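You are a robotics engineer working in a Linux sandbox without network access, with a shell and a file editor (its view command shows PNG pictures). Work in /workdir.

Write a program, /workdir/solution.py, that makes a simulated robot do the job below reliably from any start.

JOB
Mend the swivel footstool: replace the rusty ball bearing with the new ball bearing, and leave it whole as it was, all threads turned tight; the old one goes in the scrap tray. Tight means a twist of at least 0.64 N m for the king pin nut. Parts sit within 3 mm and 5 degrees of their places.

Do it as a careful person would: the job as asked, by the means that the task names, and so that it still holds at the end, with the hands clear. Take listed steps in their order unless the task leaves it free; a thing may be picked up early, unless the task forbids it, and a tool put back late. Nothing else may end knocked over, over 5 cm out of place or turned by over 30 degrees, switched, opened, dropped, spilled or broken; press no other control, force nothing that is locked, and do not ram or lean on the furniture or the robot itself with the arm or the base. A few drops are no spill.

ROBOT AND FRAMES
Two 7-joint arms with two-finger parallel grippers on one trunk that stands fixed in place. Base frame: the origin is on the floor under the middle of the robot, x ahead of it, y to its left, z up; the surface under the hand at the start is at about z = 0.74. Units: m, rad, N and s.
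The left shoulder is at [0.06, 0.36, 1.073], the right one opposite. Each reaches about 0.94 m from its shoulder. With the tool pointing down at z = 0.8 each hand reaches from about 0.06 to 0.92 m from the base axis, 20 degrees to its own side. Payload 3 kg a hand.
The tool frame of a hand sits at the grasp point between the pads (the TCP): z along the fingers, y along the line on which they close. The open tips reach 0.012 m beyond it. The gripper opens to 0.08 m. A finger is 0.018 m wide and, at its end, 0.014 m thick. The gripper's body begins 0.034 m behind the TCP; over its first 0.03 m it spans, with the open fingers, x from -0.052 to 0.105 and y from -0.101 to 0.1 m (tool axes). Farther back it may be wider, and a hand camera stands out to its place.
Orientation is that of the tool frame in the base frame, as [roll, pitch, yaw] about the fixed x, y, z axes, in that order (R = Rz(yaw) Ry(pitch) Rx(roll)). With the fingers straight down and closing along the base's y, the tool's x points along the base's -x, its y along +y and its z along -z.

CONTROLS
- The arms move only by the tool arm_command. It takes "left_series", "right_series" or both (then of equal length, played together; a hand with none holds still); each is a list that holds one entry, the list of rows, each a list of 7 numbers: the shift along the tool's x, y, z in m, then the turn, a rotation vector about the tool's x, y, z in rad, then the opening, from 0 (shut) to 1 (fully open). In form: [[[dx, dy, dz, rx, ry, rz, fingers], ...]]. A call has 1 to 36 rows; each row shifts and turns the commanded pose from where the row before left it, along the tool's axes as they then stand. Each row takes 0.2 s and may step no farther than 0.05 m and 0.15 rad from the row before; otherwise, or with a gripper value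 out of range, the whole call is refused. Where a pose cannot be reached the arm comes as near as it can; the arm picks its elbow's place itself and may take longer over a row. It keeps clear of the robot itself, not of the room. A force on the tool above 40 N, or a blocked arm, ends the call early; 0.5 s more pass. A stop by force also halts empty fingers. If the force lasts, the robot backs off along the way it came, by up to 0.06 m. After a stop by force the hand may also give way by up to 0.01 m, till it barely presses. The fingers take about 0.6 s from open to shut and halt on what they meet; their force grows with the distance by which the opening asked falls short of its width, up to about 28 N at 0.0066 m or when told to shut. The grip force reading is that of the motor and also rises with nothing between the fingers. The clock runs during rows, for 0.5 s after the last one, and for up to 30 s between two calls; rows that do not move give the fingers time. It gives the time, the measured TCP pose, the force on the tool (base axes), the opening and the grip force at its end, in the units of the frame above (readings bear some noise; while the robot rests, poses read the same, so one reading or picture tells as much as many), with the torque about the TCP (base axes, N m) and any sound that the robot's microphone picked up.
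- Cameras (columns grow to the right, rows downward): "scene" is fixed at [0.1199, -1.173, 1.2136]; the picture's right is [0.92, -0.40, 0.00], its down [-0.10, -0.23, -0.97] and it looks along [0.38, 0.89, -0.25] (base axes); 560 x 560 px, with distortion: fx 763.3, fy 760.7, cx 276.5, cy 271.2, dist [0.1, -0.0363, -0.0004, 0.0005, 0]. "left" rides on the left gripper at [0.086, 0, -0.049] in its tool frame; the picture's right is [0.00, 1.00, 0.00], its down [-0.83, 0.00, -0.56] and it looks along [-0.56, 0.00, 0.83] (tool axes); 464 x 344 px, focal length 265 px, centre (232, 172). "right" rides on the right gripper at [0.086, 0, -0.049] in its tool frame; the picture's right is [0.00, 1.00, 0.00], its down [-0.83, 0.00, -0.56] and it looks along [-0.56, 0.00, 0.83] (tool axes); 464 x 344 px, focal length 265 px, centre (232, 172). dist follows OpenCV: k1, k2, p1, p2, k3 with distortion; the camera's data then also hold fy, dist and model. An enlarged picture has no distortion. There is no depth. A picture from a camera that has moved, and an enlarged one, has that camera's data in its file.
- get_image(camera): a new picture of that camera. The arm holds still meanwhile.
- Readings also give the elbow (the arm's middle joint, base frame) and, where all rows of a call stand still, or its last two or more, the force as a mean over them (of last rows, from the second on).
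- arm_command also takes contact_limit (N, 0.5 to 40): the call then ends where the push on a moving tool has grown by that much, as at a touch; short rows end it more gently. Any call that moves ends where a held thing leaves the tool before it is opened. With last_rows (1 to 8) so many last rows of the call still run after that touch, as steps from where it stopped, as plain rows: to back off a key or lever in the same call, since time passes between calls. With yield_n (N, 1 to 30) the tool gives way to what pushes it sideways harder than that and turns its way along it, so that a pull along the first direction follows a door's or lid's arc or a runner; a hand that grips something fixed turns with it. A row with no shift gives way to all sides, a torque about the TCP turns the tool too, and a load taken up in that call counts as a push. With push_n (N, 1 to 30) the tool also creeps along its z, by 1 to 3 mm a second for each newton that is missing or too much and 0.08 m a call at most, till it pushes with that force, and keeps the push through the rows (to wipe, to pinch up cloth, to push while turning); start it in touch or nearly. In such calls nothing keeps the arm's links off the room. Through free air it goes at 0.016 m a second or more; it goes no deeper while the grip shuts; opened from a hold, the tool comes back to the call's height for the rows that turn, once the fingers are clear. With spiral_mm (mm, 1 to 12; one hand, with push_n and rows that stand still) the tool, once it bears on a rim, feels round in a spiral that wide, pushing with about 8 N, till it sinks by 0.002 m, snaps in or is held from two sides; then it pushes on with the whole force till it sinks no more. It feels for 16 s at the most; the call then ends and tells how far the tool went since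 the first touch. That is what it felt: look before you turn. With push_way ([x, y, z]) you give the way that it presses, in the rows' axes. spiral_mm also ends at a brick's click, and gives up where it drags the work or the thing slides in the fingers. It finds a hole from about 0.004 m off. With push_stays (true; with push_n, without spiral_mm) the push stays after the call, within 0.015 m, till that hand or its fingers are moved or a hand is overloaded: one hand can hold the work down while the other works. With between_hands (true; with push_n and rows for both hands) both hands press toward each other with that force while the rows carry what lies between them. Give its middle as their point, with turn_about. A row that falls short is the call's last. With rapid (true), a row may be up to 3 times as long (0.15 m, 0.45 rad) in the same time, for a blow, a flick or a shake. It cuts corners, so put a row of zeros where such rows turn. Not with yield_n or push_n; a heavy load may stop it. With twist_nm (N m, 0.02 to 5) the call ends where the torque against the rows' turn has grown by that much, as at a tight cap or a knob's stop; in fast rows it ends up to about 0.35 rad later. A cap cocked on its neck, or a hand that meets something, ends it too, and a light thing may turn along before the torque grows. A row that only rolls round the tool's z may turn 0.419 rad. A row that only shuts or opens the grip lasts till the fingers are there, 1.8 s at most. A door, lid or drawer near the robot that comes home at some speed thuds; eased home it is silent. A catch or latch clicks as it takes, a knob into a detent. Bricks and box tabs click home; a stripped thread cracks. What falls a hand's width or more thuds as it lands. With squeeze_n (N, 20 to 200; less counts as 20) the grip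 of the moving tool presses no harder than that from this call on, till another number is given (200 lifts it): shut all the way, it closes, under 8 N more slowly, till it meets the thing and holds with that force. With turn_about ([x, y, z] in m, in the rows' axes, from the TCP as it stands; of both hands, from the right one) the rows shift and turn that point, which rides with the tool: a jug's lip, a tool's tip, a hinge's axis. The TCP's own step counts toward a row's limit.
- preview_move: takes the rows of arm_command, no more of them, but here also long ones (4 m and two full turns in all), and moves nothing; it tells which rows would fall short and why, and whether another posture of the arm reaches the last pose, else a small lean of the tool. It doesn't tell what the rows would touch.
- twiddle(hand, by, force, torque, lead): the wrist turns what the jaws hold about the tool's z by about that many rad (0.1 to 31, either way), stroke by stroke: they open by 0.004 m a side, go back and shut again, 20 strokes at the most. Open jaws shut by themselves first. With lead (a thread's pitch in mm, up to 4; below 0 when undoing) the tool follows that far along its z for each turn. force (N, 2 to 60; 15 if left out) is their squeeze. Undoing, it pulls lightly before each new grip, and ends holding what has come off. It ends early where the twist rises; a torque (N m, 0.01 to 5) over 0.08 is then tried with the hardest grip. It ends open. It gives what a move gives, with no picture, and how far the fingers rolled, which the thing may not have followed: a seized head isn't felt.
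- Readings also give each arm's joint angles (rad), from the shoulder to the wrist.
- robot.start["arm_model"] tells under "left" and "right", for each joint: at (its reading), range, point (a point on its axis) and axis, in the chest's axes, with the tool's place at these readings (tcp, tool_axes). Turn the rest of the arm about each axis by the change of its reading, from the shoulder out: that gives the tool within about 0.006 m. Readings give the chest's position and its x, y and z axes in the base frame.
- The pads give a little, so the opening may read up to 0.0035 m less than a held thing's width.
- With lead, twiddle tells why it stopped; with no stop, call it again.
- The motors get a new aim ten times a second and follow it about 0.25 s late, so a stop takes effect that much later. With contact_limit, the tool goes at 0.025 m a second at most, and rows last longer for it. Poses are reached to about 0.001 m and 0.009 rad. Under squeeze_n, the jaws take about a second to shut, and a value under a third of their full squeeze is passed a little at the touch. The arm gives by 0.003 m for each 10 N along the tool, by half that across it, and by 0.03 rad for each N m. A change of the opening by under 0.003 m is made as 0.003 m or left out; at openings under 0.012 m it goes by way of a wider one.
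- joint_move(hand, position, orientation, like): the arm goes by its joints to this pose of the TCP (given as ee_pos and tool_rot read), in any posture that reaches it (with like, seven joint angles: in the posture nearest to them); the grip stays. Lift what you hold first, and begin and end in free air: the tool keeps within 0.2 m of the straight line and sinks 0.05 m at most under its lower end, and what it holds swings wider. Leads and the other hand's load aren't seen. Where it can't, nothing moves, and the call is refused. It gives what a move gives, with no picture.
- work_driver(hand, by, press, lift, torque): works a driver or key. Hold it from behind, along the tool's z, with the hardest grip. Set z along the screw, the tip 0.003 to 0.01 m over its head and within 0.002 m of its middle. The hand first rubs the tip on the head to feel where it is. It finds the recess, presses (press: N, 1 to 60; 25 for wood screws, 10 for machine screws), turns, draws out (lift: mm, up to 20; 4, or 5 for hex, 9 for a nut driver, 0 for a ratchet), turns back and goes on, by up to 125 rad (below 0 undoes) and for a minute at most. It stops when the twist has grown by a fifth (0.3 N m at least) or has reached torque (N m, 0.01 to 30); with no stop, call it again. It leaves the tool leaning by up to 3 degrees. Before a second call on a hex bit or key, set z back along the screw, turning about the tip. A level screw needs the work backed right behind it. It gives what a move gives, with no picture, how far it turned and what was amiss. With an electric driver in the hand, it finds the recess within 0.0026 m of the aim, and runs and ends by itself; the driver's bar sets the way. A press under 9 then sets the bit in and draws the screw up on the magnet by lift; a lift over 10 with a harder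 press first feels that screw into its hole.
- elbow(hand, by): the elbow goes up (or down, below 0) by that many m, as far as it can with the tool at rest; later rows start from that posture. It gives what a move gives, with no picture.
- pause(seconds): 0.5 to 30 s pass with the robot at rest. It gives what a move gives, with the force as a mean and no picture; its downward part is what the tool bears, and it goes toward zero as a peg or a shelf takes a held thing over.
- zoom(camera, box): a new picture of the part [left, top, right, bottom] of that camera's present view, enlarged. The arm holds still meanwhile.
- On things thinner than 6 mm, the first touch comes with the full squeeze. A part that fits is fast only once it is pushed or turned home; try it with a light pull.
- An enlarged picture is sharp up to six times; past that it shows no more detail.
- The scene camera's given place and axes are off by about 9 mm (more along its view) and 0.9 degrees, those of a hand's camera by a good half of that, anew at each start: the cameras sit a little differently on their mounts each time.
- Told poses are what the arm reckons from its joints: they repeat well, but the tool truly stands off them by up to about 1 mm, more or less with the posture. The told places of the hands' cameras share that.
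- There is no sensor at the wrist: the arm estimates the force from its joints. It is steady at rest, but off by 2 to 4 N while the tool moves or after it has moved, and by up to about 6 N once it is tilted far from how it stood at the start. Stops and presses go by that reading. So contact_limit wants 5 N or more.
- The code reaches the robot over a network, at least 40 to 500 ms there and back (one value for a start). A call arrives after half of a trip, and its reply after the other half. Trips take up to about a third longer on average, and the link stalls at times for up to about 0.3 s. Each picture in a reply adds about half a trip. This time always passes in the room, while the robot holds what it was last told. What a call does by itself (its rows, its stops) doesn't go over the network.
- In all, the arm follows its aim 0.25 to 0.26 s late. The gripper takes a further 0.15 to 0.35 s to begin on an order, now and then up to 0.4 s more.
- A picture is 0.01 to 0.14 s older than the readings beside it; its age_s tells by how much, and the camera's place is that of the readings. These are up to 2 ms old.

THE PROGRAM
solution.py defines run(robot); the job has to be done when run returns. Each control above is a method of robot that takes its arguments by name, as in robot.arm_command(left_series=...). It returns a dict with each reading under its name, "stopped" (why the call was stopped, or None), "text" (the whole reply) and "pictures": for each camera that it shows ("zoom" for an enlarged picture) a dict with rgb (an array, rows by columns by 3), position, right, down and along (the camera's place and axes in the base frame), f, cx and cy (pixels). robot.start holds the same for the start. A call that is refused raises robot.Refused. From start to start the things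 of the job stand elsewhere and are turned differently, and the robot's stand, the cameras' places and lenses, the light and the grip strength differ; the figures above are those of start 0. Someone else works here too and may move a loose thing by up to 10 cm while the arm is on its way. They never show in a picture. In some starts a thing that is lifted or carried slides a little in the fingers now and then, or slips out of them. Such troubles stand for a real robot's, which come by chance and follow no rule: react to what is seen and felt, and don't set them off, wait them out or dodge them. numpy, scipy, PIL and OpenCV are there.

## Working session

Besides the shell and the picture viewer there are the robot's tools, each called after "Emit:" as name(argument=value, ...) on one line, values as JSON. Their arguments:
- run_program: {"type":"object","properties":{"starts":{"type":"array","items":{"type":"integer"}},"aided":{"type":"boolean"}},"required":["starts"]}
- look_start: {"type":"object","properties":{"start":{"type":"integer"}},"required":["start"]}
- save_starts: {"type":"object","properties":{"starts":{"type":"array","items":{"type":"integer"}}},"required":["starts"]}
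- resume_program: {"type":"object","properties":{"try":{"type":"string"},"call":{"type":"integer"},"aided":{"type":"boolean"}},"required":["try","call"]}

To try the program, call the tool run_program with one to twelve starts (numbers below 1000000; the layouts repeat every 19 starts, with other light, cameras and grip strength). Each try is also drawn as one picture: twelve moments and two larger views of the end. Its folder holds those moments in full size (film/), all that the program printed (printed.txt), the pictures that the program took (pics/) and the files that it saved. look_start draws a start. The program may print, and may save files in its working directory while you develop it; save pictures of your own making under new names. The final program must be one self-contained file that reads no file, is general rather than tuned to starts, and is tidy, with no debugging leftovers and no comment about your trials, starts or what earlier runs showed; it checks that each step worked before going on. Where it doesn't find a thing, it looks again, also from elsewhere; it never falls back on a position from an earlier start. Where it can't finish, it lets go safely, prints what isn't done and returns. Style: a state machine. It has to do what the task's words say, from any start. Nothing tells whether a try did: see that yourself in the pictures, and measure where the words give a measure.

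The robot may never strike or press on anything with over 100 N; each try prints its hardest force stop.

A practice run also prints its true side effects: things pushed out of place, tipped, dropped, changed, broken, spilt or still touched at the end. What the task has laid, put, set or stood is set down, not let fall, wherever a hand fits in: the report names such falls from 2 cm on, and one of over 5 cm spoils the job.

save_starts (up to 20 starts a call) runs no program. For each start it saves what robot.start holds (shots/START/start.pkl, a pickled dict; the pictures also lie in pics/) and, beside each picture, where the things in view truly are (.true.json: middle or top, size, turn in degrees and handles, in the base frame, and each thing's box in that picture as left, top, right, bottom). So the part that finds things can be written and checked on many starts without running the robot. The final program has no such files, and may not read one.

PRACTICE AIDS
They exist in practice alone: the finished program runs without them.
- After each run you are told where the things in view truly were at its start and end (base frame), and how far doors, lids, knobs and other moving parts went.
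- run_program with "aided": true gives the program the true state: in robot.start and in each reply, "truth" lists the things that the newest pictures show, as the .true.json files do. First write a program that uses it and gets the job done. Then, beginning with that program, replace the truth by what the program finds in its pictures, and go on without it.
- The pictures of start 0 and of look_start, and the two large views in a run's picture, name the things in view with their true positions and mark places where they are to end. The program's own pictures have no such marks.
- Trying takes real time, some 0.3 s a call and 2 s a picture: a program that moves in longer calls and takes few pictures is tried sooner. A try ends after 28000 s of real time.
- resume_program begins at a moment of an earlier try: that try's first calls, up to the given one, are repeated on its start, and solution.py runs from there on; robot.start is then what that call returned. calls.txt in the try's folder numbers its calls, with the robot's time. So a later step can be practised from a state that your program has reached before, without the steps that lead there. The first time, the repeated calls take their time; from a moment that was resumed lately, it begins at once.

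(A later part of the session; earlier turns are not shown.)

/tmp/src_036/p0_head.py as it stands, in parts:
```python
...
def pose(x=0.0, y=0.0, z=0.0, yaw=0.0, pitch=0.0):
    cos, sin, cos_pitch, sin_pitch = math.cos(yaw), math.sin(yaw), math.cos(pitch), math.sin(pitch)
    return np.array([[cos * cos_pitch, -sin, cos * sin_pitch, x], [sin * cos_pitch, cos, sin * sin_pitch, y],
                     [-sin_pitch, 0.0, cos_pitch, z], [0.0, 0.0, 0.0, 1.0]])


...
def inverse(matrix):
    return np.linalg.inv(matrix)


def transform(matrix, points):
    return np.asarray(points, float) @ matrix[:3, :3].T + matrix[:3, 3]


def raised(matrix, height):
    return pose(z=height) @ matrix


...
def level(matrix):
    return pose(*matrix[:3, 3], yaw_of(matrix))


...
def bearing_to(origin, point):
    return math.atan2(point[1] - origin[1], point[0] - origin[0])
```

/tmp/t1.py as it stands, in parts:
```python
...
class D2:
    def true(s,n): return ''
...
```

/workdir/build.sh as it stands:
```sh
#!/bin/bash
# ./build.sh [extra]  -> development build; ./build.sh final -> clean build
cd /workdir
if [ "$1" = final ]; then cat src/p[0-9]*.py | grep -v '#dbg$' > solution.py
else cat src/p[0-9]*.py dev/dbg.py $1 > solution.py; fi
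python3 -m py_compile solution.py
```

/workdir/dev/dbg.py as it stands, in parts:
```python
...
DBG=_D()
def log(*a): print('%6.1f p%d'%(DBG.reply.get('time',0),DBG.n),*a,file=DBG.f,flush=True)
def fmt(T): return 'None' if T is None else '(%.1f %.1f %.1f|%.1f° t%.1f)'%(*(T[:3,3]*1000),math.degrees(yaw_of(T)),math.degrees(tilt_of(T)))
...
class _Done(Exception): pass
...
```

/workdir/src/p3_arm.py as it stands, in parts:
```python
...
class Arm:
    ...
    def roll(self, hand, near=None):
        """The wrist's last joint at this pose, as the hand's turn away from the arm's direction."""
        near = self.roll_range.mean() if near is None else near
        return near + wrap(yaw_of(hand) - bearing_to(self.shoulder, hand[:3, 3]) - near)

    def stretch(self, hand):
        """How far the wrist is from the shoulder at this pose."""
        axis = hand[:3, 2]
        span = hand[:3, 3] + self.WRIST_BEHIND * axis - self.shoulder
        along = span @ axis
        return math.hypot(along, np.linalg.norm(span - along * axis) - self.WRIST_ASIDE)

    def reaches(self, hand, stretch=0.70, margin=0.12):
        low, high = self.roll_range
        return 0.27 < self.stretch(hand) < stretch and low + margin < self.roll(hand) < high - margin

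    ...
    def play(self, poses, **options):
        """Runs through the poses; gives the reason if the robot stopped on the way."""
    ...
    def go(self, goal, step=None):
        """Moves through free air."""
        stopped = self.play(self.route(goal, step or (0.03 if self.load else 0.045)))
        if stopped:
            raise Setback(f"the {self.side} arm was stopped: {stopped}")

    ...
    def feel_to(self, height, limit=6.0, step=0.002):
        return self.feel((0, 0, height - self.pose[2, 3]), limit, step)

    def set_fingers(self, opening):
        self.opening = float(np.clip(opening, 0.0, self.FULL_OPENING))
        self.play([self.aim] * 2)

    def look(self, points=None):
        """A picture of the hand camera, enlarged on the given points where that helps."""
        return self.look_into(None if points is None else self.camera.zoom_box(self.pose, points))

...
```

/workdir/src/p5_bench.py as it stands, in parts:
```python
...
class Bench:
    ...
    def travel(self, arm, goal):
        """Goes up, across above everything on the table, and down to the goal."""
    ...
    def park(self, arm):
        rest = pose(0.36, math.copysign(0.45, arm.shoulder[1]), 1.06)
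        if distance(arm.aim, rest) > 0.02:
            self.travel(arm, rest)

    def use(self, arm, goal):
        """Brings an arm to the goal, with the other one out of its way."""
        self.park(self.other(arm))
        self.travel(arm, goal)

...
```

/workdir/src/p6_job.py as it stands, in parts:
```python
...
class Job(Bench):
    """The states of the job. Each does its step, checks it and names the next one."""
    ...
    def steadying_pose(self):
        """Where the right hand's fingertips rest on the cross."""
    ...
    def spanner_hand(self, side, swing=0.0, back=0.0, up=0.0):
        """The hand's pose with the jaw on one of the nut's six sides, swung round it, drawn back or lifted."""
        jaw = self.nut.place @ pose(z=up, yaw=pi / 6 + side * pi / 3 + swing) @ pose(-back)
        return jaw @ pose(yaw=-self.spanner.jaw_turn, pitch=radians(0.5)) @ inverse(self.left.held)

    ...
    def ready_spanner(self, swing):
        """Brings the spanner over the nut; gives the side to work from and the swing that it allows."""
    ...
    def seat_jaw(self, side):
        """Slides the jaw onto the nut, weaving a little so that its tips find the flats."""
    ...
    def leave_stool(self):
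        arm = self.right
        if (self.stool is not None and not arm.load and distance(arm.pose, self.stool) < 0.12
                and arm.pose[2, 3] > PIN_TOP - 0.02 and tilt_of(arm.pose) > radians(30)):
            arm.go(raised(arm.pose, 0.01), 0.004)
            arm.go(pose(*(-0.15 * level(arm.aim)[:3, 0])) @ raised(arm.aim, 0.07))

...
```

```bash
cd /workdir && for s in 54 8 7; do echo == $s; grep -E "INDUCED|SETBACK|STUCK|drag|edgewise|sight .* spanner|closed|lowered|set down" runs/038_start$s/log.txt | awk '/INDUCED/{f=1} f' | awk '!/sight/ || $0 ~ /q(0\.[5-9]|1\.)/' | cut -c1-170 | head -48; done
```

```text
== 54
 250.7 p57 INDUCED DROP spanner (636.3 408.5 892.6|84.7° t2.3) (631.4 327.8 883.7|-95.9° t0.6) stool (634.0 317.5 884.9|-49.5° t0.0)
 255.2 p57 SETBACK the spanner slipped out of the fingers 
 264.8 p60 sight left spanner (625.8 336.3 897.0|-103.0° t43.4) q0.71 off [-5.1  7.2 20.5] TRUE(637 394 823 -101.0° tilt 48)
 302.4 p62 sight left spanner (628.1 341.1 900.3|-112.0° t49.1) q0.69 off [2.3 4.8 3.4] TRUE(637 394 823 -101.0° tilt 48)
 316.8 p64 sight left spanner (628.6 337.6 898.3|-104.3° t45.0) q0.69 off [ 0.5 -3.5 -2. ] TRUE(637 394 823 -101.0° tilt 48)
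 332.5 p66 sight left spanner (626.8 337.5 895.8|-107.4° t47.8) q0.76 off [-1.8 -0.1 -2.5] TRUE(637 394 823 -101.0° tilt 48)
 343.0 p66 lowered False 0.8 tips 81.5
 344.8 p66 closed on spanner 0.0 32.8 (-81.6 -1.4 -5.6|179.7° t0.2) [ 1.3 -0.5 -0.1]
 348.1 p66 SETBACK the fingers missed the spanner 
 357.0 p67 drag spanner (626.8 337.5 895.8|-107.4° t47.8) left (636.0 347.7 895.2|58.8° t0.0) [ 0. 80. -0.]
 443.5 p76 sight left spanner (656.3 301.8 748.8|-81.5° t1.7) q0.51 off [-0.9  0.7  0.4] TRUE(619 408 819 -94.0° tilt 48)
 443.5 p77 sight left spanner (648.8 302.9 789.9|-83.6° t17.7) q0.58 off [-1.   1.5  4.2] TRUE(619 408 819 -94.0° tilt 48)
 544.0 p86 sight left spanner (714.3 333.5 731.9|-49.2° t22.1) q0.53 off [  8.2   4.6 -12.8] TRUE(619 408 819 -94.0° tilt 48)
 711.0 p106 sight left spanner (616.2 343.7 879.0|-102.1° t44.0) q0.71 off [-5.9 10.7 54.9] TRUE(619 408 819 -94.0° tilt 48)
 737.2 p107 drag spanner (616.2 343.7 879.0|-102.1° t44.0) left (612.0 364.8 878.8|30.5° t0.0) [20.71 77.27 -0.  ]
 751.2 p107 dragged (626.5 416.0 839.8|29.9° t0.9) [ 0.1 -0.1  1.6]
 758.2 p109 sight left spanner (602.8 366.2 761.3|-104.5° t3.8) q0.93 off [-1.   2.2  4.4] TRUE(624 453 760 -104.0° tilt 9)
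 769.8 p111 sight left spanner (602.6 369.3 763.0|-105.3° t14.9) q0.60 off [-0.1  3.1  1.7] TRUE(624 453 760 -104.0° tilt 9)
 786.5 p113 sight left spanner (597.1 369.7 751.2|-106.2° t8.9) q0.94 off [ -5.6   0.4 -11.8] TRUE(624 453 760 -104.0° tilt 9)
 797.2 p113 lowered False 0.6 tips 2.5
 799.0 p113 closed on spanner 0.0159 45.0 (-140.5 -5.0 -57.7|-179.7° t15.0) [ 1.8  0.7 -0.6]
 821.9 p114 set down spanner False -8.6 (727.4 577.3 746.4|17.9° t0.0)
 827.6 p115 sight left spanner (731.1 573.1 745.0|17.1° t0.6) q0.87 off [ 3.5 -3.6 -1.4] TRUE(646 547 745 19.0° tilt 1)
 845.4 p118 sight left spanner (732.7 576.7 747.7|18.1° t0.3) q0.91 off [1.6 3.6 1.3] TRUE(646 547 745 19.0° tilt 1)
 851.6 p118 lowered False 0.3 tips 1.8
 853.4 p118 closed on spanner 0.017 45.3 (-81.8 -2.5 -7.7|-179.9° t0.2) [-1.2  1.4 -1.2]
 899.7 p122 INDUCED DROP spanner (703.0 366.1 893.7|33.9° t0.3) (634.8 316.7 884.9|-146.7° t1.1) stool (634.1 317.2 884.9|-49.5° t0.0)
 905.2 p122 SETBACK the spanner slipped out of the fingers 
 923.8 p125 sight left spanner (634.2 320.2 888.9|-151.4° t10.0) q0.98 off [-0.1 -0.3 -2.1] TRUE(713 365 872 -150.0° tilt 6)
 954.3 p127 sight left spanner (633.7 319.7 884.0|-150.8° t6.6) q0.93 off [-0.5 -0.5 -4.9] TRUE(713 365 872 -150.0° tilt 6)
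 964.2 p127 lowered False 1.6 tips 127.7
 966.0 p127 closed on spanner 0.017 45.3 (-82.6 -1.8 -7.1|179.8° t0.5) [2.7 2.2 3. ]
 978.6 p128 set down spanner False 2.7 (547.1 517.6 746.4|-162.1° t0.0)
 984.0 p129 sight left spanner (548.2 518.3 746.0|-160.8° t0.6) q0.92 off [ 0.5  0.7 -0.4] TRUE(634 549 745 -160.0° tilt 1)
== 8
 311.2 p58 INDUCED DROP spanner (560.7 310.0 891.7|108.2° t0.8) (589.6 231.6 884.6|-72.3° t1.0) stool (588.6 230.4 884.7|-42.9° t0.0)
 315.8 p58 SETBACK the spanner slipped out of the fingers 
 399.1 p67 sight left spanner (620.3 194.2 754.0|-73.9° t1.1) q0.55 off [-1.9  0.1 -3.9] TRUE(581 307 824 -78.0° tilt 48)
 399.1 p69 sight left spanner (614.9 208.8 793.7|-73.0° t11.6) q0.62 off [-7.6 16.5 15.9] TRUE(581 307 824 -78.0° tilt 48)
 467.0 p75 sight left spanner (594.4 249.0 894.5|-79.4° t42.7) q0.70 off [0.3 1.2 2.9] TRUE(581 307 824 -78.0° tilt 48)
 505.3 p77 sight left spanner (593.2 251.8 896.7|-74.2° t46.6) q0.73 off [-1.2  2.8  2.2] TRUE(581 307 824 -78.0° tilt 48)
 513.9 p77 lowered False 0.3 tips 83.1
 515.5 p77 closed on spanner 0.0 32.3 (-82.1 -1.8 -5.1|-180.0° t0.2) [-2.5 -1.3  1.2]
 518.5 p77 SETBACK the fingers missed the spanner 
 534.0 p79 sight left spanner (597.8 251.8 892.7|-76.9° t46.8) q0.84 off [ 4.6 -0.  -4. ] TRUE(588 310 823 -81.0° tilt 51)
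 543.6 p79 lowered False -0.4 tips 78.5
 545.4 p79 closed on spanner 0.0172 42.2 (-81.9 -1.6 -4.3|179.8° t0.2) [-1.1 -1.4  1.5]
 568.8 p80 set down spanner True 6.4 (645.6 454.4 746.4|8.8° t0.0)
 573.1 p81 sight left spanner (646.5 453.3 747.7|10.5° t0.3) q0.88 off [ 0.6 -1.7  1.3] TRUE(557 436 745 11.0° tilt 1)
 590.9 p84 sight left spanner (646.6 453.4 747.6|10.4° t0.3) q0.89 off [0.  0.1 1.2] TRUE(557 436 745 11.0° tilt 1)
 602.3 p84 lowered False 0.5 tips 2.0
 603.9 p84 closed on spanner 0.0172 41.9 (-81.7 -2.3 -7.9|-179.9° t0.1) [-0.5 -1.6  1.5]
 650.8 p88 INDUCED DROP spanner (626.1 303.7 893.3|61.0° t1.7) (589.0 231.1 884.8|-119.7° t0.6) stool (588.7 230.0 884.7|-42.9° t0.0)
== 7
 257.9 p55 INDUCED DROP spanner (690.4 171.6 897.3|-5.0° t2.1) (608.7 176.1 888.9|174.3° t0.4) stool (584.8 171.7 884.6|-19.5° t0.0)
 262.3 p55 SETBACK the spanner slipped out of the fingers 
 269.1 p57 sight left spanner (622.7 188.4 760.1|167.7° t4.4) q0.80 off [-0.1 -0.2  2.6] TRUE(711 171 759 168.0° tilt 10)
 281.8 p59 sight left spanner (621.4 192.3 755.2|168.0° t9.2) q0.66 off [-1.3  3.8 -4.9] TRUE(711 171 759 168.0° tilt 10)
 292.4 p59 lowered False -1.3 tips 0.4
 293.9 p59 closed on spanner 0.0163 25.2 (151.4 1.6 -8.0|-0.1° t0.3) [-0.2  1.2  0.6]
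 301.9 p59 SETBACK the spanner slipped out of the fingers 
 307.8 p61 sight left spanner (754.3 200.9 748.4|168.8° t1.2) q0.93 off [-1.9  0.5  1.7] TRUE(843 181 745 168.0° tilt 179)
 316.4 p64 sight left spanner (754.1 200.4 745.6|168.5° t0.6) q0.94 off [-0.1 -0.5 -0.8] TRUE(843 181 745 168.0° tilt 179)
 323.2 p64 lowered False 0.1 tips 1.5
 325.1 p64 closed on spanner 0.0173 25.0 (-84.8 2.6 6.2|179.8° t10.0) [ 0.6  0.4 -1.2]
 341.8 p65 set down spanner True 3.5 (680.9 456.7 746.4|35.0° t0.0)
 346.3 p66 sight left spanner (680.7 456.6 746.4|35.1° t0.4) q0.96 off [-0.5 -0.1 -0. ] TRUE(605 406 745 34.0° tilt 179)
 347.8 p67 sight left spanner (681.1 456.0 747.1|34.8° t0.4) q0.98 off [ 0.4 -0.6  0.7] TRUE(605 406 745 34.0° tilt 179)
 353.3 p67 lowered False 0.0 tips 1.4
 354.9 p67 closed on spanner 0.0174 25.1 (-82.0 2.1 -7.0|-179.8° t0.4) [-0.8 -0.4  0.9]
 374.7 p70 INDUCED DROP spanner (682.5 208.9 891.7|25.9° t0.5) (606.9 175.2 884.1|-153.3° t0.3) stool (584.7 171.7 884.6|-19.5° t0.0)
 379.1 p70 SETBACK the spanner slipped out of the fingers 
 387.3 p72 sight left spanner (638.0 114.1 761.1|-124.2° t3.8) q0.74 off [-0.8  0.4  2.9] TRUE(689 193 763 -126.0° tilt 170)
 387.3 p73 sight left spanner (636.3 119.4 780.8|-123.4° t25.2) q0.82 off [-0.6 -0.2  0.2] TRUE(689 193 763 -126.0° tilt 170)
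 419.6 p74 drag spanner (636.3 119.4 780.8|-123.4° t25.2) left (733.3 243.7 772.6|-159.8° t0.0) [40.   69.28 -0.  ]
 448.1 p76 sight left spanner (647.5 120.3 740.3|-123.1° t2.5) q0.57 off [ 0.1 -0.2  2.6] TRUE(689 193 763 -125.0° tilt 171)
 448.1 p77 sight left spanner (770.2 286.6 698.3|52.4° t18.9) q0.52 off [ 12.9   6.9 -21.2] TRUE(689 193 763 -125.0° tilt 171)
 484.0 p81 sight left spanner (643.4 118.9 769.0|-145.1° t1.7) q0.60 off [-3.7 -0.7  7.3] TRUE(689 193 763 -125.0° tilt 171)
 519.9 p86 sight left spanner (658.6 105.0 738.3|-120.0° t0.8) q0.59 off [-1.7  1.1  3. ] TRUE(689 193 763 -125.0° tilt 171)
 519.9 p87 sight left spanner (636.6 119.9 781.2|-125.1° t10.1) q0.73 off [-6.6  0.2 -1.8] TRUE(689 193 763 -125.0° tilt 171)
 556.1 p89 sight left spanner (643.1 125.0 748.6|-124.2° t4.6) q0.95 off [  6.5   5.1 -32.6] TRUE(689 193 763 -125.0° tilt 171)
 565.8 p89 lowered False -0.8 tips 0.7
 567.6 p89 closed on spanner 0.019 24.9 (-152.0 2.9 10.0|179.8° t10.3) [-0.4  1.2 -1.2]
 574.9 p89 SETBACK the spanner slipped out of the fingers 
 579.4 p91 sight left spanner (742.2 301.6 711.5|-114.2° t2.3) q0.56 off [  3.9   2.9 -12.4] TRUE(766 363 745 -113.0° tilt 1)
 579.4 p92 sight left spanner (730.7 277.2 752.5|-113.6° t5.8) q0.90 off [-1.5 -6.1 16.5] TRUE(766 363 745 -113.0° tilt 1)
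 616.2 p95 sight left spanner (730.9 277.1 747.4|-113.2° t2.6) q0.92 off [ 0.3 -0.1 -5.1] TRUE(766 363 745 -113.0° tilt 1)
 620.9 p95 lowered False 1.0 tips 2.6
 622.5 p95 closed on spanner 0.0174 25.1 (-81.9 -1.7 -8.2|180.0° t0.0) [-0.4  1.6 -0.7]
 634.9 p96 set down spanner True 0.1 (545.4 374.6 746.4|-143.3° t0.0)
 639.1 p97 sight left spanner (546.4 375.8 747.6|-142.4° t0.2) q0.91 off [-0.3  0.4  1.2] TRUE(619 433 745 -142.0° tilt 1)
```

```bash
cd /workdir && grep -aE "INDUCED|SETBACK|STUCK|drag|edgewise|sight .* spanner|closed|lowered|set down|STATE" runs/038_start0/log.txt | awk '$1>150' | cut -c1-170 | head -90
```

```text
 150.7 p32 STATE study_nut call 84 real 166 rss 115
 194.7 p41 STATE loosen_nut call 108 real 206 rss 116
 208.1 p43 sight right spanner (463.8 -295.9 745.8|-111.3° t0.2) q0.97 off [-0.2  0.7 -0.6] TRUE(495 -210 745 -111.0° tilt 1)
 214.3 p43 lowered False 0.4 tips 1.9
 216.2 p43 closed on spanner 0.0174 28.0 (-82.6 -2.3 -7.6|179.9° t0.1) [-1.4  1.5 -0.3]
 237.5 p44 set down spanner True -0.2 (386.5 63.3 746.4|133.4° t0.0)
 242.9 p45 sight right spanner (386.2 63.9 747.7|134.2° t0.3) q0.98 off [-0.6  0.   1.3] TRUE(450 0 745 135.0° tilt 1)
 255.2 p46 sight left spanner (385.2 64.7 748.9|134.0° t0.1) q0.98 off [-1.   0.8  2.5] TRUE(450 0 745 135.0° tilt 1)
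 266.4 p46 lowered False 0.1 tips 1.5
 268.3 p46 closed on spanner 0.0174 28.3 (-82.7 -2.4 -6.9|-179.8° t0.4) [-0.1 -1.5  0.1]
 271.3 p46 STATE loosen_nut call 141 real 281 rss 116
 273.1 p46 SETBACK the spanner slipped out of the fingers 
 273.1 p46 STATE recover call 142 real 284 rss 116
 276.4 p48 sight left spanner (385.8 71.1 753.7|129.9° t1.9) q0.97 off [-0.  -0.8 -2.8] TRUE(446 4 745 131.0° tilt 1)
 283.2 p49 STATE tidy call 148 real 300 rss 116
 287.7 p50 sight left spanner (384.7 73.4 753.5|129.8° t1.5) q0.99 off [-1.1  2.3 -0.2] TRUE(446 4 745 131.0° tilt 1)
 304.1 p50 lowered False 0.4 tips 6.9
 306.0 p50 closed on spanner 0.0 22.0 (-82.2 -2.6 -5.3|-179.7° t0.1) [-0.8 -0.2  2.1]
 309.7 p50 SETBACK the fingers missed the spanner 
 309.7 p50 STATE recover call 161 real 326 rss 116
 318.6 p51 STATE tidy call 167 real 336 rss 116
 323.2 p52 sight left spanner (384.6 72.9 752.1|129.6° t1.0) q0.99 off [-0.1 -0.6 -1.4] TRUE(445 3 745 130.0° tilt 1)
 335.6 p52 lowered False -0.4 tips 4.7
 337.6 p52 closed on spanner 0.0174 27.5 (-81.7 -2.2 -4.4|180.0° t0.1) [-0.9 -0.8 -0.6]
 339.3 p52 SETBACK the spanner slipped out of the fingers 
 339.3 p52 STATE recover call 176 real 356 rss 116
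 347.1 p54 sight left spanner (382.9 68.8 754.2|130.6° t2.1) q0.97 off [ 0.2 -1.2 -4.7] TRUE(444 2 745 131.0° tilt 1)
 355.9 p55 STATE tidy call 185 real 377 rss 116
 360.2 p56 sight left spanner (381.4 72.2 754.6|130.5° t1.6) q0.99 off [-1.5  3.4  0.5] TRUE(444 2 745 131.0° tilt 1)
 371.3 p56 lowered False 0.7 tips 8.2
 373.4 p56 closed on spanner 0.0 21.2 (-82.8 -2.7 -5.4|-179.7° t0.2) [-0.7  0.2 -0.7]
 377.1 p56 SETBACK the fingers missed the spanner 
 377.1 p56 STATE recover call 194 real 396 rss 116
 384.4 p57 STATE tidy call 199 real 404 rss 116
 388.8 p58 sight left spanner (381.9 71.3 752.7|130.6° t1.3) q0.99 off [ 0.5 -1.  -1.9] TRUE(444 2 745 131.0° tilt 1)
 400.2 p58 lowered False 0.5 tips 6.1
 402.4 p58 closed on spanner 0.0 21.7 (-81.9 -1.9 -5.2|-180.0° t0.2) [-1.8  0.1  2.2]
 406.3 p58 SETBACK the fingers missed the spanner 
 406.3 p58 STATE recover call 208 real 427 rss 116
 413.8 p59 STATE tidy call 213 real 436 rss 116
 418.3 p60 sight left spanner (373.4 63.6 753.2|130.4° t1.8) q0.97 off [-8.5 -7.7  0.5] TRUE(435 -6 745 131.0° tilt 1)
 425.8 p60 lowered False 0.1 tips 6.2
 427.7 p60 closed on spanner 0.0 22.0 (-82.5 -1.9 -5.1|179.8° t0.1) [ 0.1 -0.2  2.1]
 431.3 p60 SETBACK the fingers missed the spanner 
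 431.3 p60 STATE recover call 222 real 454 rss 116
 438.8 p61 STATE tidy call 227 real 464 rss 116
 438.8 p61 drag spanner (373.4 63.6 753.2|130.4° t0.0) right (398.9 55.7 767.2|50.8° t0.0) [ 0. 30. -0.]
 456.9 p61 STATE recover call 233 real 485 rss 116
 471.3 p63 sight left spanner (372.9 61.7 755.3|130.5° t1.6) q0.97 off [-0.4 -0.2 -1.2] TRUE(435 -6 745 131.0° tilt 1)
 479.3 p64 STATE tidy call 245 real 522 rss 116
 479.3 p64 drag spanner (372.9 61.7 755.3|130.5° t0.0) left (398.5 54.0 769.3|-12.1° t0.0) [ 0. 30. -0.]
 492.8 p64 STATE recover call 250 real 540 rss 116
 501.2 p66 sight left spanner (372.9 61.6 756.1|130.6° t1.7) q0.97 off [-0.3 -0.2  0. ] TRUE(435 -6 745 131.0° tilt 1)
 508.8 p67 STATE tidy call 259 real 567 rss 116
 508.8 p67 drag spanner (372.9 61.6 756.1|130.6° t0.0) right (398.5 53.9 770.2|20.7° t0.0) [ 0. 30. -0.]
 527.6 p67 STATE recover call 265 real 587 rss 116
 540.9 p69 sight left spanner (373.1 61.7 755.2|130.6° t1.7) q0.99 off [-0.3 -0.2 -1.2] TRUE(435 -6 745 131.0° tilt 1)
 549.2 p70 STATE tidy call 276 real 628 rss 116
 549.2 p70 drag spanner (373.1 61.7 755.2|130.6° t0.0) right (394.1 46.8 769.3|80.6° t0.0) [ 0. 30. -0.]
 569.1 p70 STATE recover call 283 real 651 rss 116
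 581.0 p72 sight left spanner (373.1 61.3 756.0|130.6° t1.7) q0.98 off [ 0.2 -0.4 -2.7] TRUE(435 -6 745 131.0° tilt 1)
 589.5 p73 STATE tidy call 293 real 689 rss 116
 589.5 p73 drag spanner (373.1 61.3 756.0|130.6° t0.0) left (394.1 46.4 770.0|-103.2° t0.0) [ 0. 30. -0.]
 604.6 p73 STATE recover call 298 real 709 rss 116
 613.8 p75 sight left spanner (373.0 61.9 755.3|130.7° t1.7) q0.98 off [-0.2 -0.4 -1.8] TRUE(435 -6 745 131.0° tilt 1)
 621.9 p76 STATE tidy call 307 real 737 rss 116
 621.9 p76 drag spanner (373.0 61.9 755.3|130.7° t0.0) left (454.4 -37.9 767.9|-75.3° t0.0) [ 0. 30. -0.]
 636.9 p76 STATE recover call 312 real 756 rss 116
 646.5 p78 sight left spanner (373.5 61.7 755.2|130.6° t1.6) q0.98 off [-0.2 -0.5 -2.2] TRUE(435 -6 745 131.0° tilt 1)
 654.4 p79 STATE tidy call 321 real 791 rss 116
 654.4 p79 drag spanner (373.5 61.7 755.2|130.6° t0.0) left (394.5 46.8 769.2|166.9° t0.0) [ 0. 30. -0.]
 672.0 p79 STATE recover call 326 real 815 rss 116
 683.2 p81 sight left spanner (373.2 61.7 756.0|130.6° t1.8) q0.98 off [-0.1 -0.3 -2.7] TRUE(435 -6 745 131.0° tilt 1)
 690.3 p82 STATE tidy call 334 real 853 rss 116
 690.3 p82 drag spanner (373.2 61.7 756.0|130.6° t0.0) right (454.6 -38.2 768.7|129.2° t0.0) [ 0. 30. -0.]
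 711.2 p82 STATE recover call 341 real 878 rss 116
 725.1 p84 sight left spanner (373.1 61.7 756.1|130.5° t1.8) q0.98 off [ 0.1 -0.4 -2.8] TRUE(435 -6 745 131.0° tilt 1)
 733.5 p85 STATE tidy call 352 real 915 rss 116
 733.5 p85 drag spanner (373.1 61.7 756.1|130.5° t0.0) left (454.4 -38.4 768.7|-135.3° t0.0) [ 0. 30. -0.]
 749.6 p85 STATE recover call 357 real 935 rss 116
 762.6 p87 sight left spanner (373.0 61.5 755.4|130.6° t1.6) q0.98 off [-0.6  0.1 -0.6] TRUE(435 -6 745 131.0° tilt 1)
 769.9 p88 STATE tidy call 368 real 966 rss 116
 769.9 p88 drag spanner (373.0 61.5 755.4|130.6° t0.0) left (454.4 -38.5 768.0|-165.3° t0.0) [ 0. 30. -0.]
 786.9 p88 STATE recover call 373 real 988 rss 116
 797.2 p90 sight left spanner (373.2 62.0 755.7|130.6° t1.8) q0.98 off [-0.4 -0.1 -1.7] TRUE(435 -6 745 131.0° tilt 1)
 805.0 p91 STATE tidy call 382 real 1015 rss 116
 805.0 p91 drag spanner (373.2 62.0 755.7|130.6° t0.0) right (398.7 54.2 769.7|50.7° t0.0) [ 0. 30. -0.]
 823.4 p91 STATE recover call 388 real 1036 rss 116
 835.0 p93 sight left spanner (373.7 61.6 755.1|130.5° t1.7) q0.97 off [-0.1 -0.5 -1.6] TRUE(435 -6 745 131.0° tilt 1)
 841.7 p94 STATE tidy call 397 real 1065 rss 116
```

```bash
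cd /workdir && cat > dev/x_lean.py <<'E'

import random as _rd
def _x(self):
    arm=self.left
    rng=_rd.Random(5+int(1e4*sum(self.robot.start['left_ee_pos']))+int(1e4*self.robot.start['right_ee_pos'][1]))
    self.failed_strokes=rng.randrange(2)
    side,allowed=self.ready_spanner(radians(45))
    self.seat_jaw(side)
    back=rng.choice([0.0,0.0,0.008,0.016])
    if back: arm.go(self.spanner_hand(side,0,back),0.003)
    log('INDUCED DROP',fmt(arm.pose),fmt(arm.pose@arm.held),'stool',fmt(self.stool),back)
    phi=bearing_to(self.stool[:3,3],arm.pose[:3,3])
    arm.load=None; arm.set_fingers(0.027); arm.play([arm.aim]*5)
    arm.go(raised(arm.aim,0.05),0.01); arm.opening=0.08
    for d,z,r in ((0,1.05,0.07),(0,0.99,0.07),(-50,1.05,0.07),(50,1.05,0.07),(-90,1.05,0.07),(90,1.05,0.07),(180,1.05,0.07),(0,1.05,0.0)):
        h=phi+radians(d)
        hand=pose(*self.stool[:2,3],z,h+pi)@pose(-r,pitch=radians(24))
        if not arm.reaches(hand): log('no',d,z,arm.stretch(hand),math.degrees(arm.roll(hand))); continue
        self.use(arm,hand); arm.look(); n=DBG.n
        mid=transform(pose(*self.stool[:3,3],phi),[(0.0,-0.06,0.02),(0.0,0.06,0.02),(0.19,-0.09,-0.145),(0.19,0.09,-0.145)])
        arm.look(mid)
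        log('STAND',d,z,r,n,DBG.true('spanner'))
    # topple
    self.park(arm); a=self.right; hand=self.steadying_pose(); a.opening=0.005
    self.travel(a, pose(*(-0.08 * level(hand)[:3, 0])) @ raised(hand, 0.07)); a.go(raised(hand, 0.008))
    log('touch',a.feel_to(hand[2,3]-0.014))
    ax=pose(*self.stool[:3,3]); s=raised(a.aim,-0.003); c=s[:3,3]
    for end in (-40,40,0):
        cur=getattr(self,'_cur',0)
        pts=[pose(*(transform(ax@pose(yaw=radians(t))@inverse(ax),c)-c))@s for t in np.linspace(cur,end,20)]
        log('swept',end,a.play(pts,contact_limit=20.0),a.force); self._cur=end
        a.look(); log(DBG.true('spanner'),DBG.true('cross'))
    self.leave_stool()
    hand=pose(*self.stool[:2,3],1.05,phi+pi)@pose(-0.07,pitch=radians(24))
    if arm.reaches(hand): self.use(arm,hand); arm.look(); log('AFTER',DBG.true('spanner'))
    raise _Done()
Job.loosen_nut=_x; _x.__name__='loosen_nut'
E
./build.sh dev/x_lean.py
```

```text
(no output)
```

Emit:
run_program(starts=[54,2,18,4,8,27,5,29,14,34,23,7], aided=true)

```text
start 54: the program ran to its end; ended at 579 s after 338 calls; force stops 1, the hardest at 40 N; side effects: none; picture: runs/039_start54/film.png
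truly, at the start (base frame, m): footstool base middle [0.634, 0.318, 0.812], turned -50.0 degrees; new ball bearing middle [0.701, 0.044, 0.745], turned -82.0 degrees; seat cross middle [0.634, 0.318, 0.871], turned -50.0 degrees; round wooden seat middle [0.634, 0.318, 0.886], turned -50.0 degrees; king pin nut middle [0.634, 0.318, 0.88], turned -50.0 degrees; swivel scrap top [0.707, -0.099, 0.744], turned -91.0 degrees; spanner middle [0.551, -0.016, 0.745], turned -60.0 degrees; scrap tray middle [0.707, -0.099, 0.752], turned -91.0 degrees; leaflet middle [0.89, -0.139, 0.873], turned -88.0 degrees
truly, at the end (base frame, m): footstool base middle [0.634, 0.318, 0.812], turned -50.0 degrees; new ball bearing middle [0.701, 0.044, 0.745], turned -82.0 degrees; bearing ring middle [0.634, 0.317, 0.862], turned -50.0 degrees; seat cross middle [0.634, 0.317, 0.871], turned -38.0 degrees; round wooden seat middle [0.386, 0.591, 0.763], turned 35.0 degrees; king pin nut middle [0.634, 0.318, 0.88], turned -50.0 degrees; swivel scrap top [0.707, -0.099, 0.744], turned -91.0 degrees; spanner middle [0.655, 0.438, 0.759], turned -103.0 degrees
Trying again, since the spanner slipped out of the fingers.
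Trying again, since the spanner slipped out of the fingers.
Trying again, since the fingers missed the spanner.

start 2: the program ran to its end; ended at 632 s after 239 calls; force stops 0; side effects: none; picture: runs/039_start2/film.png
truly, at the start (base frame, m): footstool base middle [0.785, 0.167, 0.812], turned -19.0 degrees; new ball bearing middle [0.701, -0.126, 0.745], turned -69.0 degrees; seat cross middle [0.785, 0.167, 0.871], turned -19.0 degrees; round wooden seat middle [0.785, 0.167, 0.886], turned -19.0 degrees; swivel scrap top [0.677, -0.242, 0.744], turned -90.0 degrees; scrap tray middle [0.677, -0.242, 0.752], turned -90.0 degrees; spanner middle [0.556, -0.2, 0.745], turned -75.0 degrees; leaflet middle [0.897, -0.273, 0.873], turned -91.0 degrees
truly, at the end (base frame, m): footstool base middle [0.785, 0.167, 0.812], turned -19.0 degrees; new ball bearing middle [0.701, -0.126, 0.745], turned -69.0 degrees; bearing ring middle [0.785, 0.167, 0.862], turned -27.0 degrees; seat cross middle [0.785, 0.167, 0.871], turned -53.0 degrees; round wooden seat middle [0.535, 0.47, 0.763], turned 13.0 degrees; king pin nut middle [0.785, 0.167, 0.88], turned -19.0 degrees; swivel scrap top [0.677, -0.242, 0.744], turned -90.0 degrees
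Trying again, since the left arm fell short of its way.
Leaving a step undone, since the spanner is nowhere to be seen.
Not done: the rusty bearing is not in the tray; the new bearing is not in the stool; the nut is not tightened; the spanner is not back in its place; the seat is not back on.

start 18: the program ran to its end; ended at 664 s after 246 calls; force stops 0; side effects: none; picture: runs/039_start18/film.png
truly, at the start (base frame, m): footstool base middle [0.799, 0.236, 0.812], turned -6.0 degrees; new ball bearing middle [0.75, -0.055, 0.745], turned -107.0 degrees; seat cross middle [0.799, 0.236, 0.871], turned -6.0 degrees; round wooden seat middle [0.799, 0.236, 0.886], turned -6.0 degrees; king pin nut middle [0.799, 0.236, 0.88], turned -6.0 degrees; swivel scrap top [0.756, -0.232, 0.744], turned -105.0 degrees; spanner middle [0.618, -0.192, 0.745], turned -83.0 degrees
truly, at the end (base frame, m): footstool base middle [0.799, 0.236, 0.812], turned -6.0 degrees; new ball bearing middle [0.75, -0.055, 0.745], turned -107.0 degrees; bearing ring middle [0.799, 0.236, 0.862], turned -17.0 degrees; seat cross middle [0.799, 0.235, 0.871], turned -50.0 degrees; round wooden seat middle [0.55, 0.531, 0.763], turned 19.0 degrees; king pin nut middle [0.799, 0.236, 0.88], turned -6.0 degrees; rusty ball bearing middle [0.799, 0.236, 0.853], turned -10.0 degrees; swivel scrap top [0.756, -0.232, 0.744], turned -105.0 degrees
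Trying again, since the left arm fell short of its way.
Leaving a step undone, since the spanner is nowhere to be seen.
Not done: the rusty bearing is not in the tray; the new bearing is not in the stool; the nut is not tightened; the spanner is not back in its place; the seat is not back on.

start 4: the program ran to its end; ended at 315 s after 201 calls; force stops 0; side effects: none; picture: runs/039_start4/film.png
truly, at the start (base frame, m): footstool base middle [0.677, 0.19, 0.812], turned -85.0 degrees; new ball bearing middle [0.762, -0.062, 0.745], turned -79.0 degrees; seat cross middle [0.677, 0.19, 0.871], turned -85.0 degrees; round wooden seat middle [0.677, 0.19, 0.886], turned -85.0 degrees; king pin nut middle [0.677, 0.19, 0.88], turned -85.0 degrees; swivel scrap top [0.794, -0.293, 0.744], turned -103.0 degrees; spanner middle [0.609, -0.216, 0.745], turned -56.0 degrees; scrap tray middle [0.794, -0.293, 0.752], turned -103.0 degrees
truly, at the end (base frame, m): footstool base middle [0.677, 0.19, 0.812], turned -85.0 degrees; new ball bearing middle [0.762, -0.062, 0.745], turned -79.0 degrees; bearing ring middle [0.677, 0.189, 0.862], turned -75.0 degrees; seat cross middle [0.677, 0.189, 0.871], turned -47.0 degrees; round wooden seat middle [0.431, 0.484, 0.763], turned 18.0 degrees; king pin nut middle [0.677, 0.19, 0.88], turned -85.0 degrees; swivel scrap top [0.794, -0.293, 0.744], turned -103.0 degrees; spanner middle [0.759, 0.282, 0.759], turned -134.0 degrees

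start 8: the program ran to its end; ended at 296 s after 198 calls; force stops 0; side effects: none; picture: runs/039_start8/film.png
truly, at the start (base frame, m): footstool base middle [0.589, 0.23, 0.812], turned -43.0 degrees; new ball bearing middle [0.599, -0.097, 0.745], turned -106.0 degrees; seat cross middle [0.589, 0.23, 0.871], turned -43.0 degrees; round wooden seat middle [0.589, 0.23, 0.886], turned -43.0 degrees; king pin nut middle [0.589, 0.23, 0.88], turned -43.0 degrees; swivel scrap top [0.645, -0.206, 0.744], turned -90.0 degrees; spanner middle [0.507, -0.103, 0.745], turned -81.0 degrees
truly, at the end (base frame, m): footstool base middle [0.589, 0.23, 0.812], turned -43.0 degrees; new ball bearing middle [0.599, -0.097, 0.745], turned -106.0 degrees; bearing ring middle [0.589, 0.23, 0.862], turned -42.0 degrees; seat cross middle [0.589, 0.229, 0.871], turned -37.0 degrees; round wooden seat middle [0.356, 0.544, 0.763], turned 32.0 degrees; king pin nut middle [0.589, 0.23, 0.88], turned -43.0 degrees; swivel scrap top [0.645, -0.206, 0.744], turned -90.0 degrees; spanner middle [0.672, 0.27, 0.816], turned -134.0 degrees

start 27: the program ran to its end; ended at 290 s after 199 calls; force stops 0; side effects: none; picture: runs/039_start27/film.png
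truly, at the start (base frame, m): footstool base middle [0.589, 0.23, 0.812], turned -43.0 degrees; new ball bearing middle [0.599, -0.097, 0.745], turned -106.0 degrees; seat cross middle [0.589, 0.23, 0.871], turned -43.0 degrees; round wooden seat middle [0.589, 0.23, 0.886], turned -43.0 degrees; swivel scrap top [0.645, -0.206, 0.744], turned -90.0 degrees; spanner middle [0.507, -0.103, 0.745], turned -81.0 degrees; scrap tray middle [0.645, -0.206, 0.752], turned -90.0 degrees; leaflet middle [0.834, -0.204, 0.873], turned -85.0 degrees
truly, at the end (base frame, m): footstool base middle [0.589, 0.23, 0.812], turned -43.0 degrees; new ball bearing middle [0.599, -0.097, 0.745], turned -106.0 degrees; bearing ring middle [0.589, 0.23, 0.862], turned -37.0 degrees; seat cross middle [0.589, 0.23, 0.871], turned -44.0 degrees; round wooden seat middle [0.356, 0.545, 0.763], turned 31.0 degrees; king pin nut middle [0.589, 0.23, 0.88], turned -43.0 degrees; swivel scrap top [0.645, -0.206, 0.744], turned -90.0 degrees; spanner middle [0.617, 0.327, 0.764], turned -65.0 degrees

start 5: the program ran to its end; ended at 982 s after 346 calls; force stops 0; side effects: none; picture: runs/039_start5/film.png
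truly, at the start (base frame, m): footstool base middle [0.77, 0.299, 0.812], turned -82.0 degrees; new ball bearing middle [0.767, -0.019, 0.745], turned -123.0 degrees; bearing ring middle [0.77, 0.299, 0.862], turned -82.0 degrees; seat cross middle [0.77, 0.299, 0.871], turned -82.0 degrees; round wooden seat middle [0.77, 0.299, 0.886], turned -82.0 degrees; rusty ball bearing middle [0.77, 0.299, 0.853], turned -82.0 degrees; swivel scrap top [0.769, -0.163, 0.744], turned -115.0 degrees; spanner middle [0.618, -0.084, 0.745], turned -79.0 degrees
truly, at the end (base frame, m): footstool base middle [0.77, 0.299, 0.812], turned -82.0 degrees; new ball bearing middle [0.767, -0.019, 0.745], turned -123.0 degrees; bearing ring middle [0.77, 0.299, 0.862], turned -72.0 degrees; seat cross middle [0.77, 0.298, 0.871], turned -48.0 degrees; round wooden seat middle [0.678, 0.415, 0.812], turned -14.0 degrees; king pin nut middle [0.77, 0.299, 0.88], turned -82.0 degrees; rusty ball bearing middle [0.77, 0.299, 0.853], turned -78.0 degrees; swivel scrap top [0.769, -0.163, 0.744], turned -115.0 degrees
Trying again, since the seat slipped out of the fingers.
Trying again, since the seat is not where it was.
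Trying again, since the seat is not where it was.
Trying again, since the seat is not where it was.
Trying again, since the seat is not where it was.
Trying again, since the seat is not where it was.
Trying again, since the seat is not where it was.
Trying again, since the seat is not where it was.
Trying again, since the seat is not where it was.
Trying again, since the seat is not where it was.
Trying again, since the seat is not where it was.
Trying again, since the seat is not where it was.
Trying again, since the seat is not where it was.
Trying again, since the seat is not where it was.
Trying again, since the seat is not where it was.
Trying again, since the seat is not where it was.
Leaving a step undone, since it does not come right.
Not done: the rusty bearing is not in the tray; the new bearing is not in the stool; the nut is not tightened; the seat is not back on.

start 29: the program ran to its end; ended at 275 s after 173 calls; force stops 0; side effects: none; picture: runs/039_start29/film.png
truly, at the start (base frame, m): footstool base middle [0.641, 0.352, 0.812], turned -121.0 degrees; new ball bearing middle [0.699, 0.08, 0.745], turned -105.0 degrees; seat cross middle [0.641, 0.352, 0.871], turned -121.0 degrees; round wooden seat middle [0.641, 0.352, 0.886], turned -121.0 degrees; king pin nut middle [0.641, 0.352, 0.88], turned -121.0 degrees; swivel scrap top [0.755, -0.107, 0.744], turned -104.0 degrees; spanner middle [0.579, 0.014, 0.745], turned -117.0 degrees; scrap tray middle [0.755, -0.107, 0.752], turned -104.0 degrees
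truly, at the end (base frame, m): footstool base middle [0.641, 0.352, 0.812], turned -121.0 degrees; new ball bearing middle [0.699, 0.08, 0.745], turned -105.0 degrees; bearing ring middle [0.641, 0.351, 0.862], turned -114.0 degrees; seat cross middle [0.641, 0.351, 0.871], turned -132.0 degrees; round wooden seat middle [0.414, 0.605, 0.763], turned -145.0 degrees; king pin nut middle [0.641, 0.352, 0.88], turned -121.0 degrees; swivel scrap top [0.755, -0.107, 0.744], turned -104.0 degrees; spanner middle [0.755, 0.349, 0.762], turned -145.0 degrees

start 14: the program ran to its end; ended at 302 s after 205 calls; force stops 0; side effects: none; picture: runs/039_start14/film.png
truly, at the start (base frame, m): footstool base middle [0.684, 0.153, 0.812], turned -62.0 degrees; new ball bearing middle [0.613, -0.14, 0.745], turned -52.0 degrees; seat cross middle [0.684, 0.153, 0.871], turned -62.0 degrees; round wooden seat middle [0.684, 0.153, 0.886], turned -62.0 degrees; swivel scrap top [0.692, -0.266, 0.744], turned -106.0 degrees; scrap tray middle [0.692, -0.266, 0.752], turned -106.0 degrees; spanner middle [0.528, -0.183, 0.745], turned -88.0 degrees; leaflet middle [0.896, -0.272, 0.873], turned -82.0 degrees
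truly, at the end (base frame, m): footstool base middle [0.685, 0.153, 0.812], turned -62.0 degrees; new ball bearing middle [0.613, -0.14, 0.745], turned -52.0 degrees; bearing ring middle [0.685, 0.152, 0.862], turned -49.0 degrees; seat cross middle [0.685, 0.152, 0.871], turned -50.0 degrees; round wooden seat middle [0.431, 0.454, 0.763], turned 15.0 degrees; king pin nut middle [0.685, 0.153, 0.88], turned -62.0 degrees; swivel scrap top [0.692, -0.266, 0.744], turned -106.0 degrees; spanner middle [0.697, 0.273, 0.761], turned -135.0 degrees

start 34: the program ran to its end; ended at 749 s after 266 calls; force stops 0; side effects: none; picture: runs/039_start34/film.png
truly, at the start (base frame, m): footstool base middle [0.797, 0.282, 0.812], turned 12.0 degrees; new ball bearing middle [0.764, 0.039, 0.745], turned -112.0 degrees; seat cross middle [0.797, 0.282, 0.871], turned 12.0 degrees; round wooden seat middle [0.797, 0.282, 0.886], turned 12.0 degrees; swivel scrap top [0.74, -0.116, 0.744], turned -108.0 degrees; spanner middle [0.626, -0.05, 0.745], turned -94.0 degrees
truly, at the end (base frame, m): footstool base middle [0.797, 0.281, 0.812], turned 12.0 degrees; new ball bearing middle [0.764, 0.039, 0.745], turned -112.0 degrees; bearing ring middle [0.797, 0.281, 0.862], turned 20.0 degrees; seat cross middle [0.797, 0.282, 0.871], turned 40.0 degrees; round wooden seat middle [0.551, 0.575, 0.763], turned 25.0 degrees; king pin nut middle [0.797, 0.281, 0.88], turned 12.0 degrees; swivel scrap top [0.74, -0.116, 0.744], turned -108.0 degrees
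Trying again, since the left arm fell short of its way.
Trying again, since the left arm fell short of its way.
Trying again, since the left arm fell short of its way.
Trying again, since the left arm fell short of its way.
Trying again, since the left arm fell short of its way.
Trying again, since the left arm fell short of its way.
Trying again, since the left arm fell short of its way.
Leaving a step undone, since the spanner is nowhere to be seen.
Not done: the rusty bearing is not in the tray; the new bearing is not in the stool; the nut is not tightened; the spanner is not back in its place; the seat is not back on.

start 23: the program ran to its end; ended at 356 s after 199 calls; force stops 0; side effects: none; picture: runs/039_start23/film.png
truly, at the start (base frame, m): footstool base middle [0.677, 0.19, 0.812], turned -85.0 degrees; new ball bearing middle [0.762, -0.062, 0.745], turned -79.0 degrees; bearing ring middle [0.677, 0.19, 0.862], turned -85.0 degrees; seat cross middle [0.677, 0.19, 0.871], turned -85.0 degrees; round wooden seat middle [0.677, 0.19, 0.886], turned -85.0 degrees; king pin nut middle [0.677, 0.19, 0.88], turned -85.0 degrees; rusty ball bearing middle [0.677, 0.19, 0.853], turned -85.0 degrees; swivel scrap top [0.794, -0.293, 0.744], turned -103.0 degrees; spanner middle [0.609, -0.216, 0.745], turned -56.0 degrees
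truly, at the end (base frame, m): footstool base middle [0.677, 0.19, 0.812], turned -85.0 degrees; new ball bearing middle [0.762, -0.062, 0.745], turned -79.0 degrees; bearing ring middle [0.677, 0.189, 0.862], turned -95.0 degrees; seat cross middle [0.677, 0.189, 0.871], turned -45.0 degrees; round wooden seat middle [0.446, 0.484, 0.763], turned 18.0 degrees; king pin nut middle [0.677, 0.19, 0.88], turned -85.0 degrees; rusty ball bearing middle [0.677, 0.189, 0.853], turned -97.0 degrees; swivel scrap top [0.794, -0.293, 0.744], turned -103.0 degrees; spanner middle [0.731, 0.301, 0.761], turned -152.0 degrees

start 7: the program ran to its end; ended at 1104 s after 335 calls; force stops 0; side effects: none; picture: runs/039_start7/film.png
truly, at the start (base frame, m): footstool base middle [0.585, 0.172, 0.812], turned -20.0 degrees; new ball bearing middle [0.69, -0.076, 0.745], turned -119.0 degrees; seat cross middle [0.585, 0.172, 0.871], turned -20.0 degrees; round wooden seat middle [0.585, 0.172, 0.886], turned -20.0 degrees; swivel scrap top [0.692, -0.275, 0.744], turned -99.0 degrees; spanner middle [0.578, -0.211, 0.745], turned -86.0 degrees; scrap tray middle [0.692, -0.275, 0.752], turned -99.0 degrees
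truly, at the end (base frame, m): footstool base middle [0.585, 0.172, 0.812], turned -20.0 degrees; new ball bearing middle [0.69, -0.076, 0.745], turned -119.0 degrees; bearing ring middle [0.585, 0.172, 0.862], turned -24.0 degrees; seat cross middle [0.585, 0.172, 0.871], turned -45.0 degrees; round wooden seat middle [0.386, 0.485, 0.763], turned 20.0 degrees; king pin nut middle [0.585, 0.172, 0.88], turned -20.0 degrees; swivel scrap top [0.692, -0.275, 0.744], turned -99.0 degrees; spanner middle [0.507, 0.164, 0.821], turned -167.0 degrees
Trying again, since the spanner slipped out of the fingers.
Trying again, since the spanner is not where it was.
Leaving a step undone, since the spanner is nowhere to be seen.
Not done: the rusty bearing is not in the tray; the new bearing is not in the stool; the nut is not tightened; the spanner is not back in its place; the seat is not back on.
```

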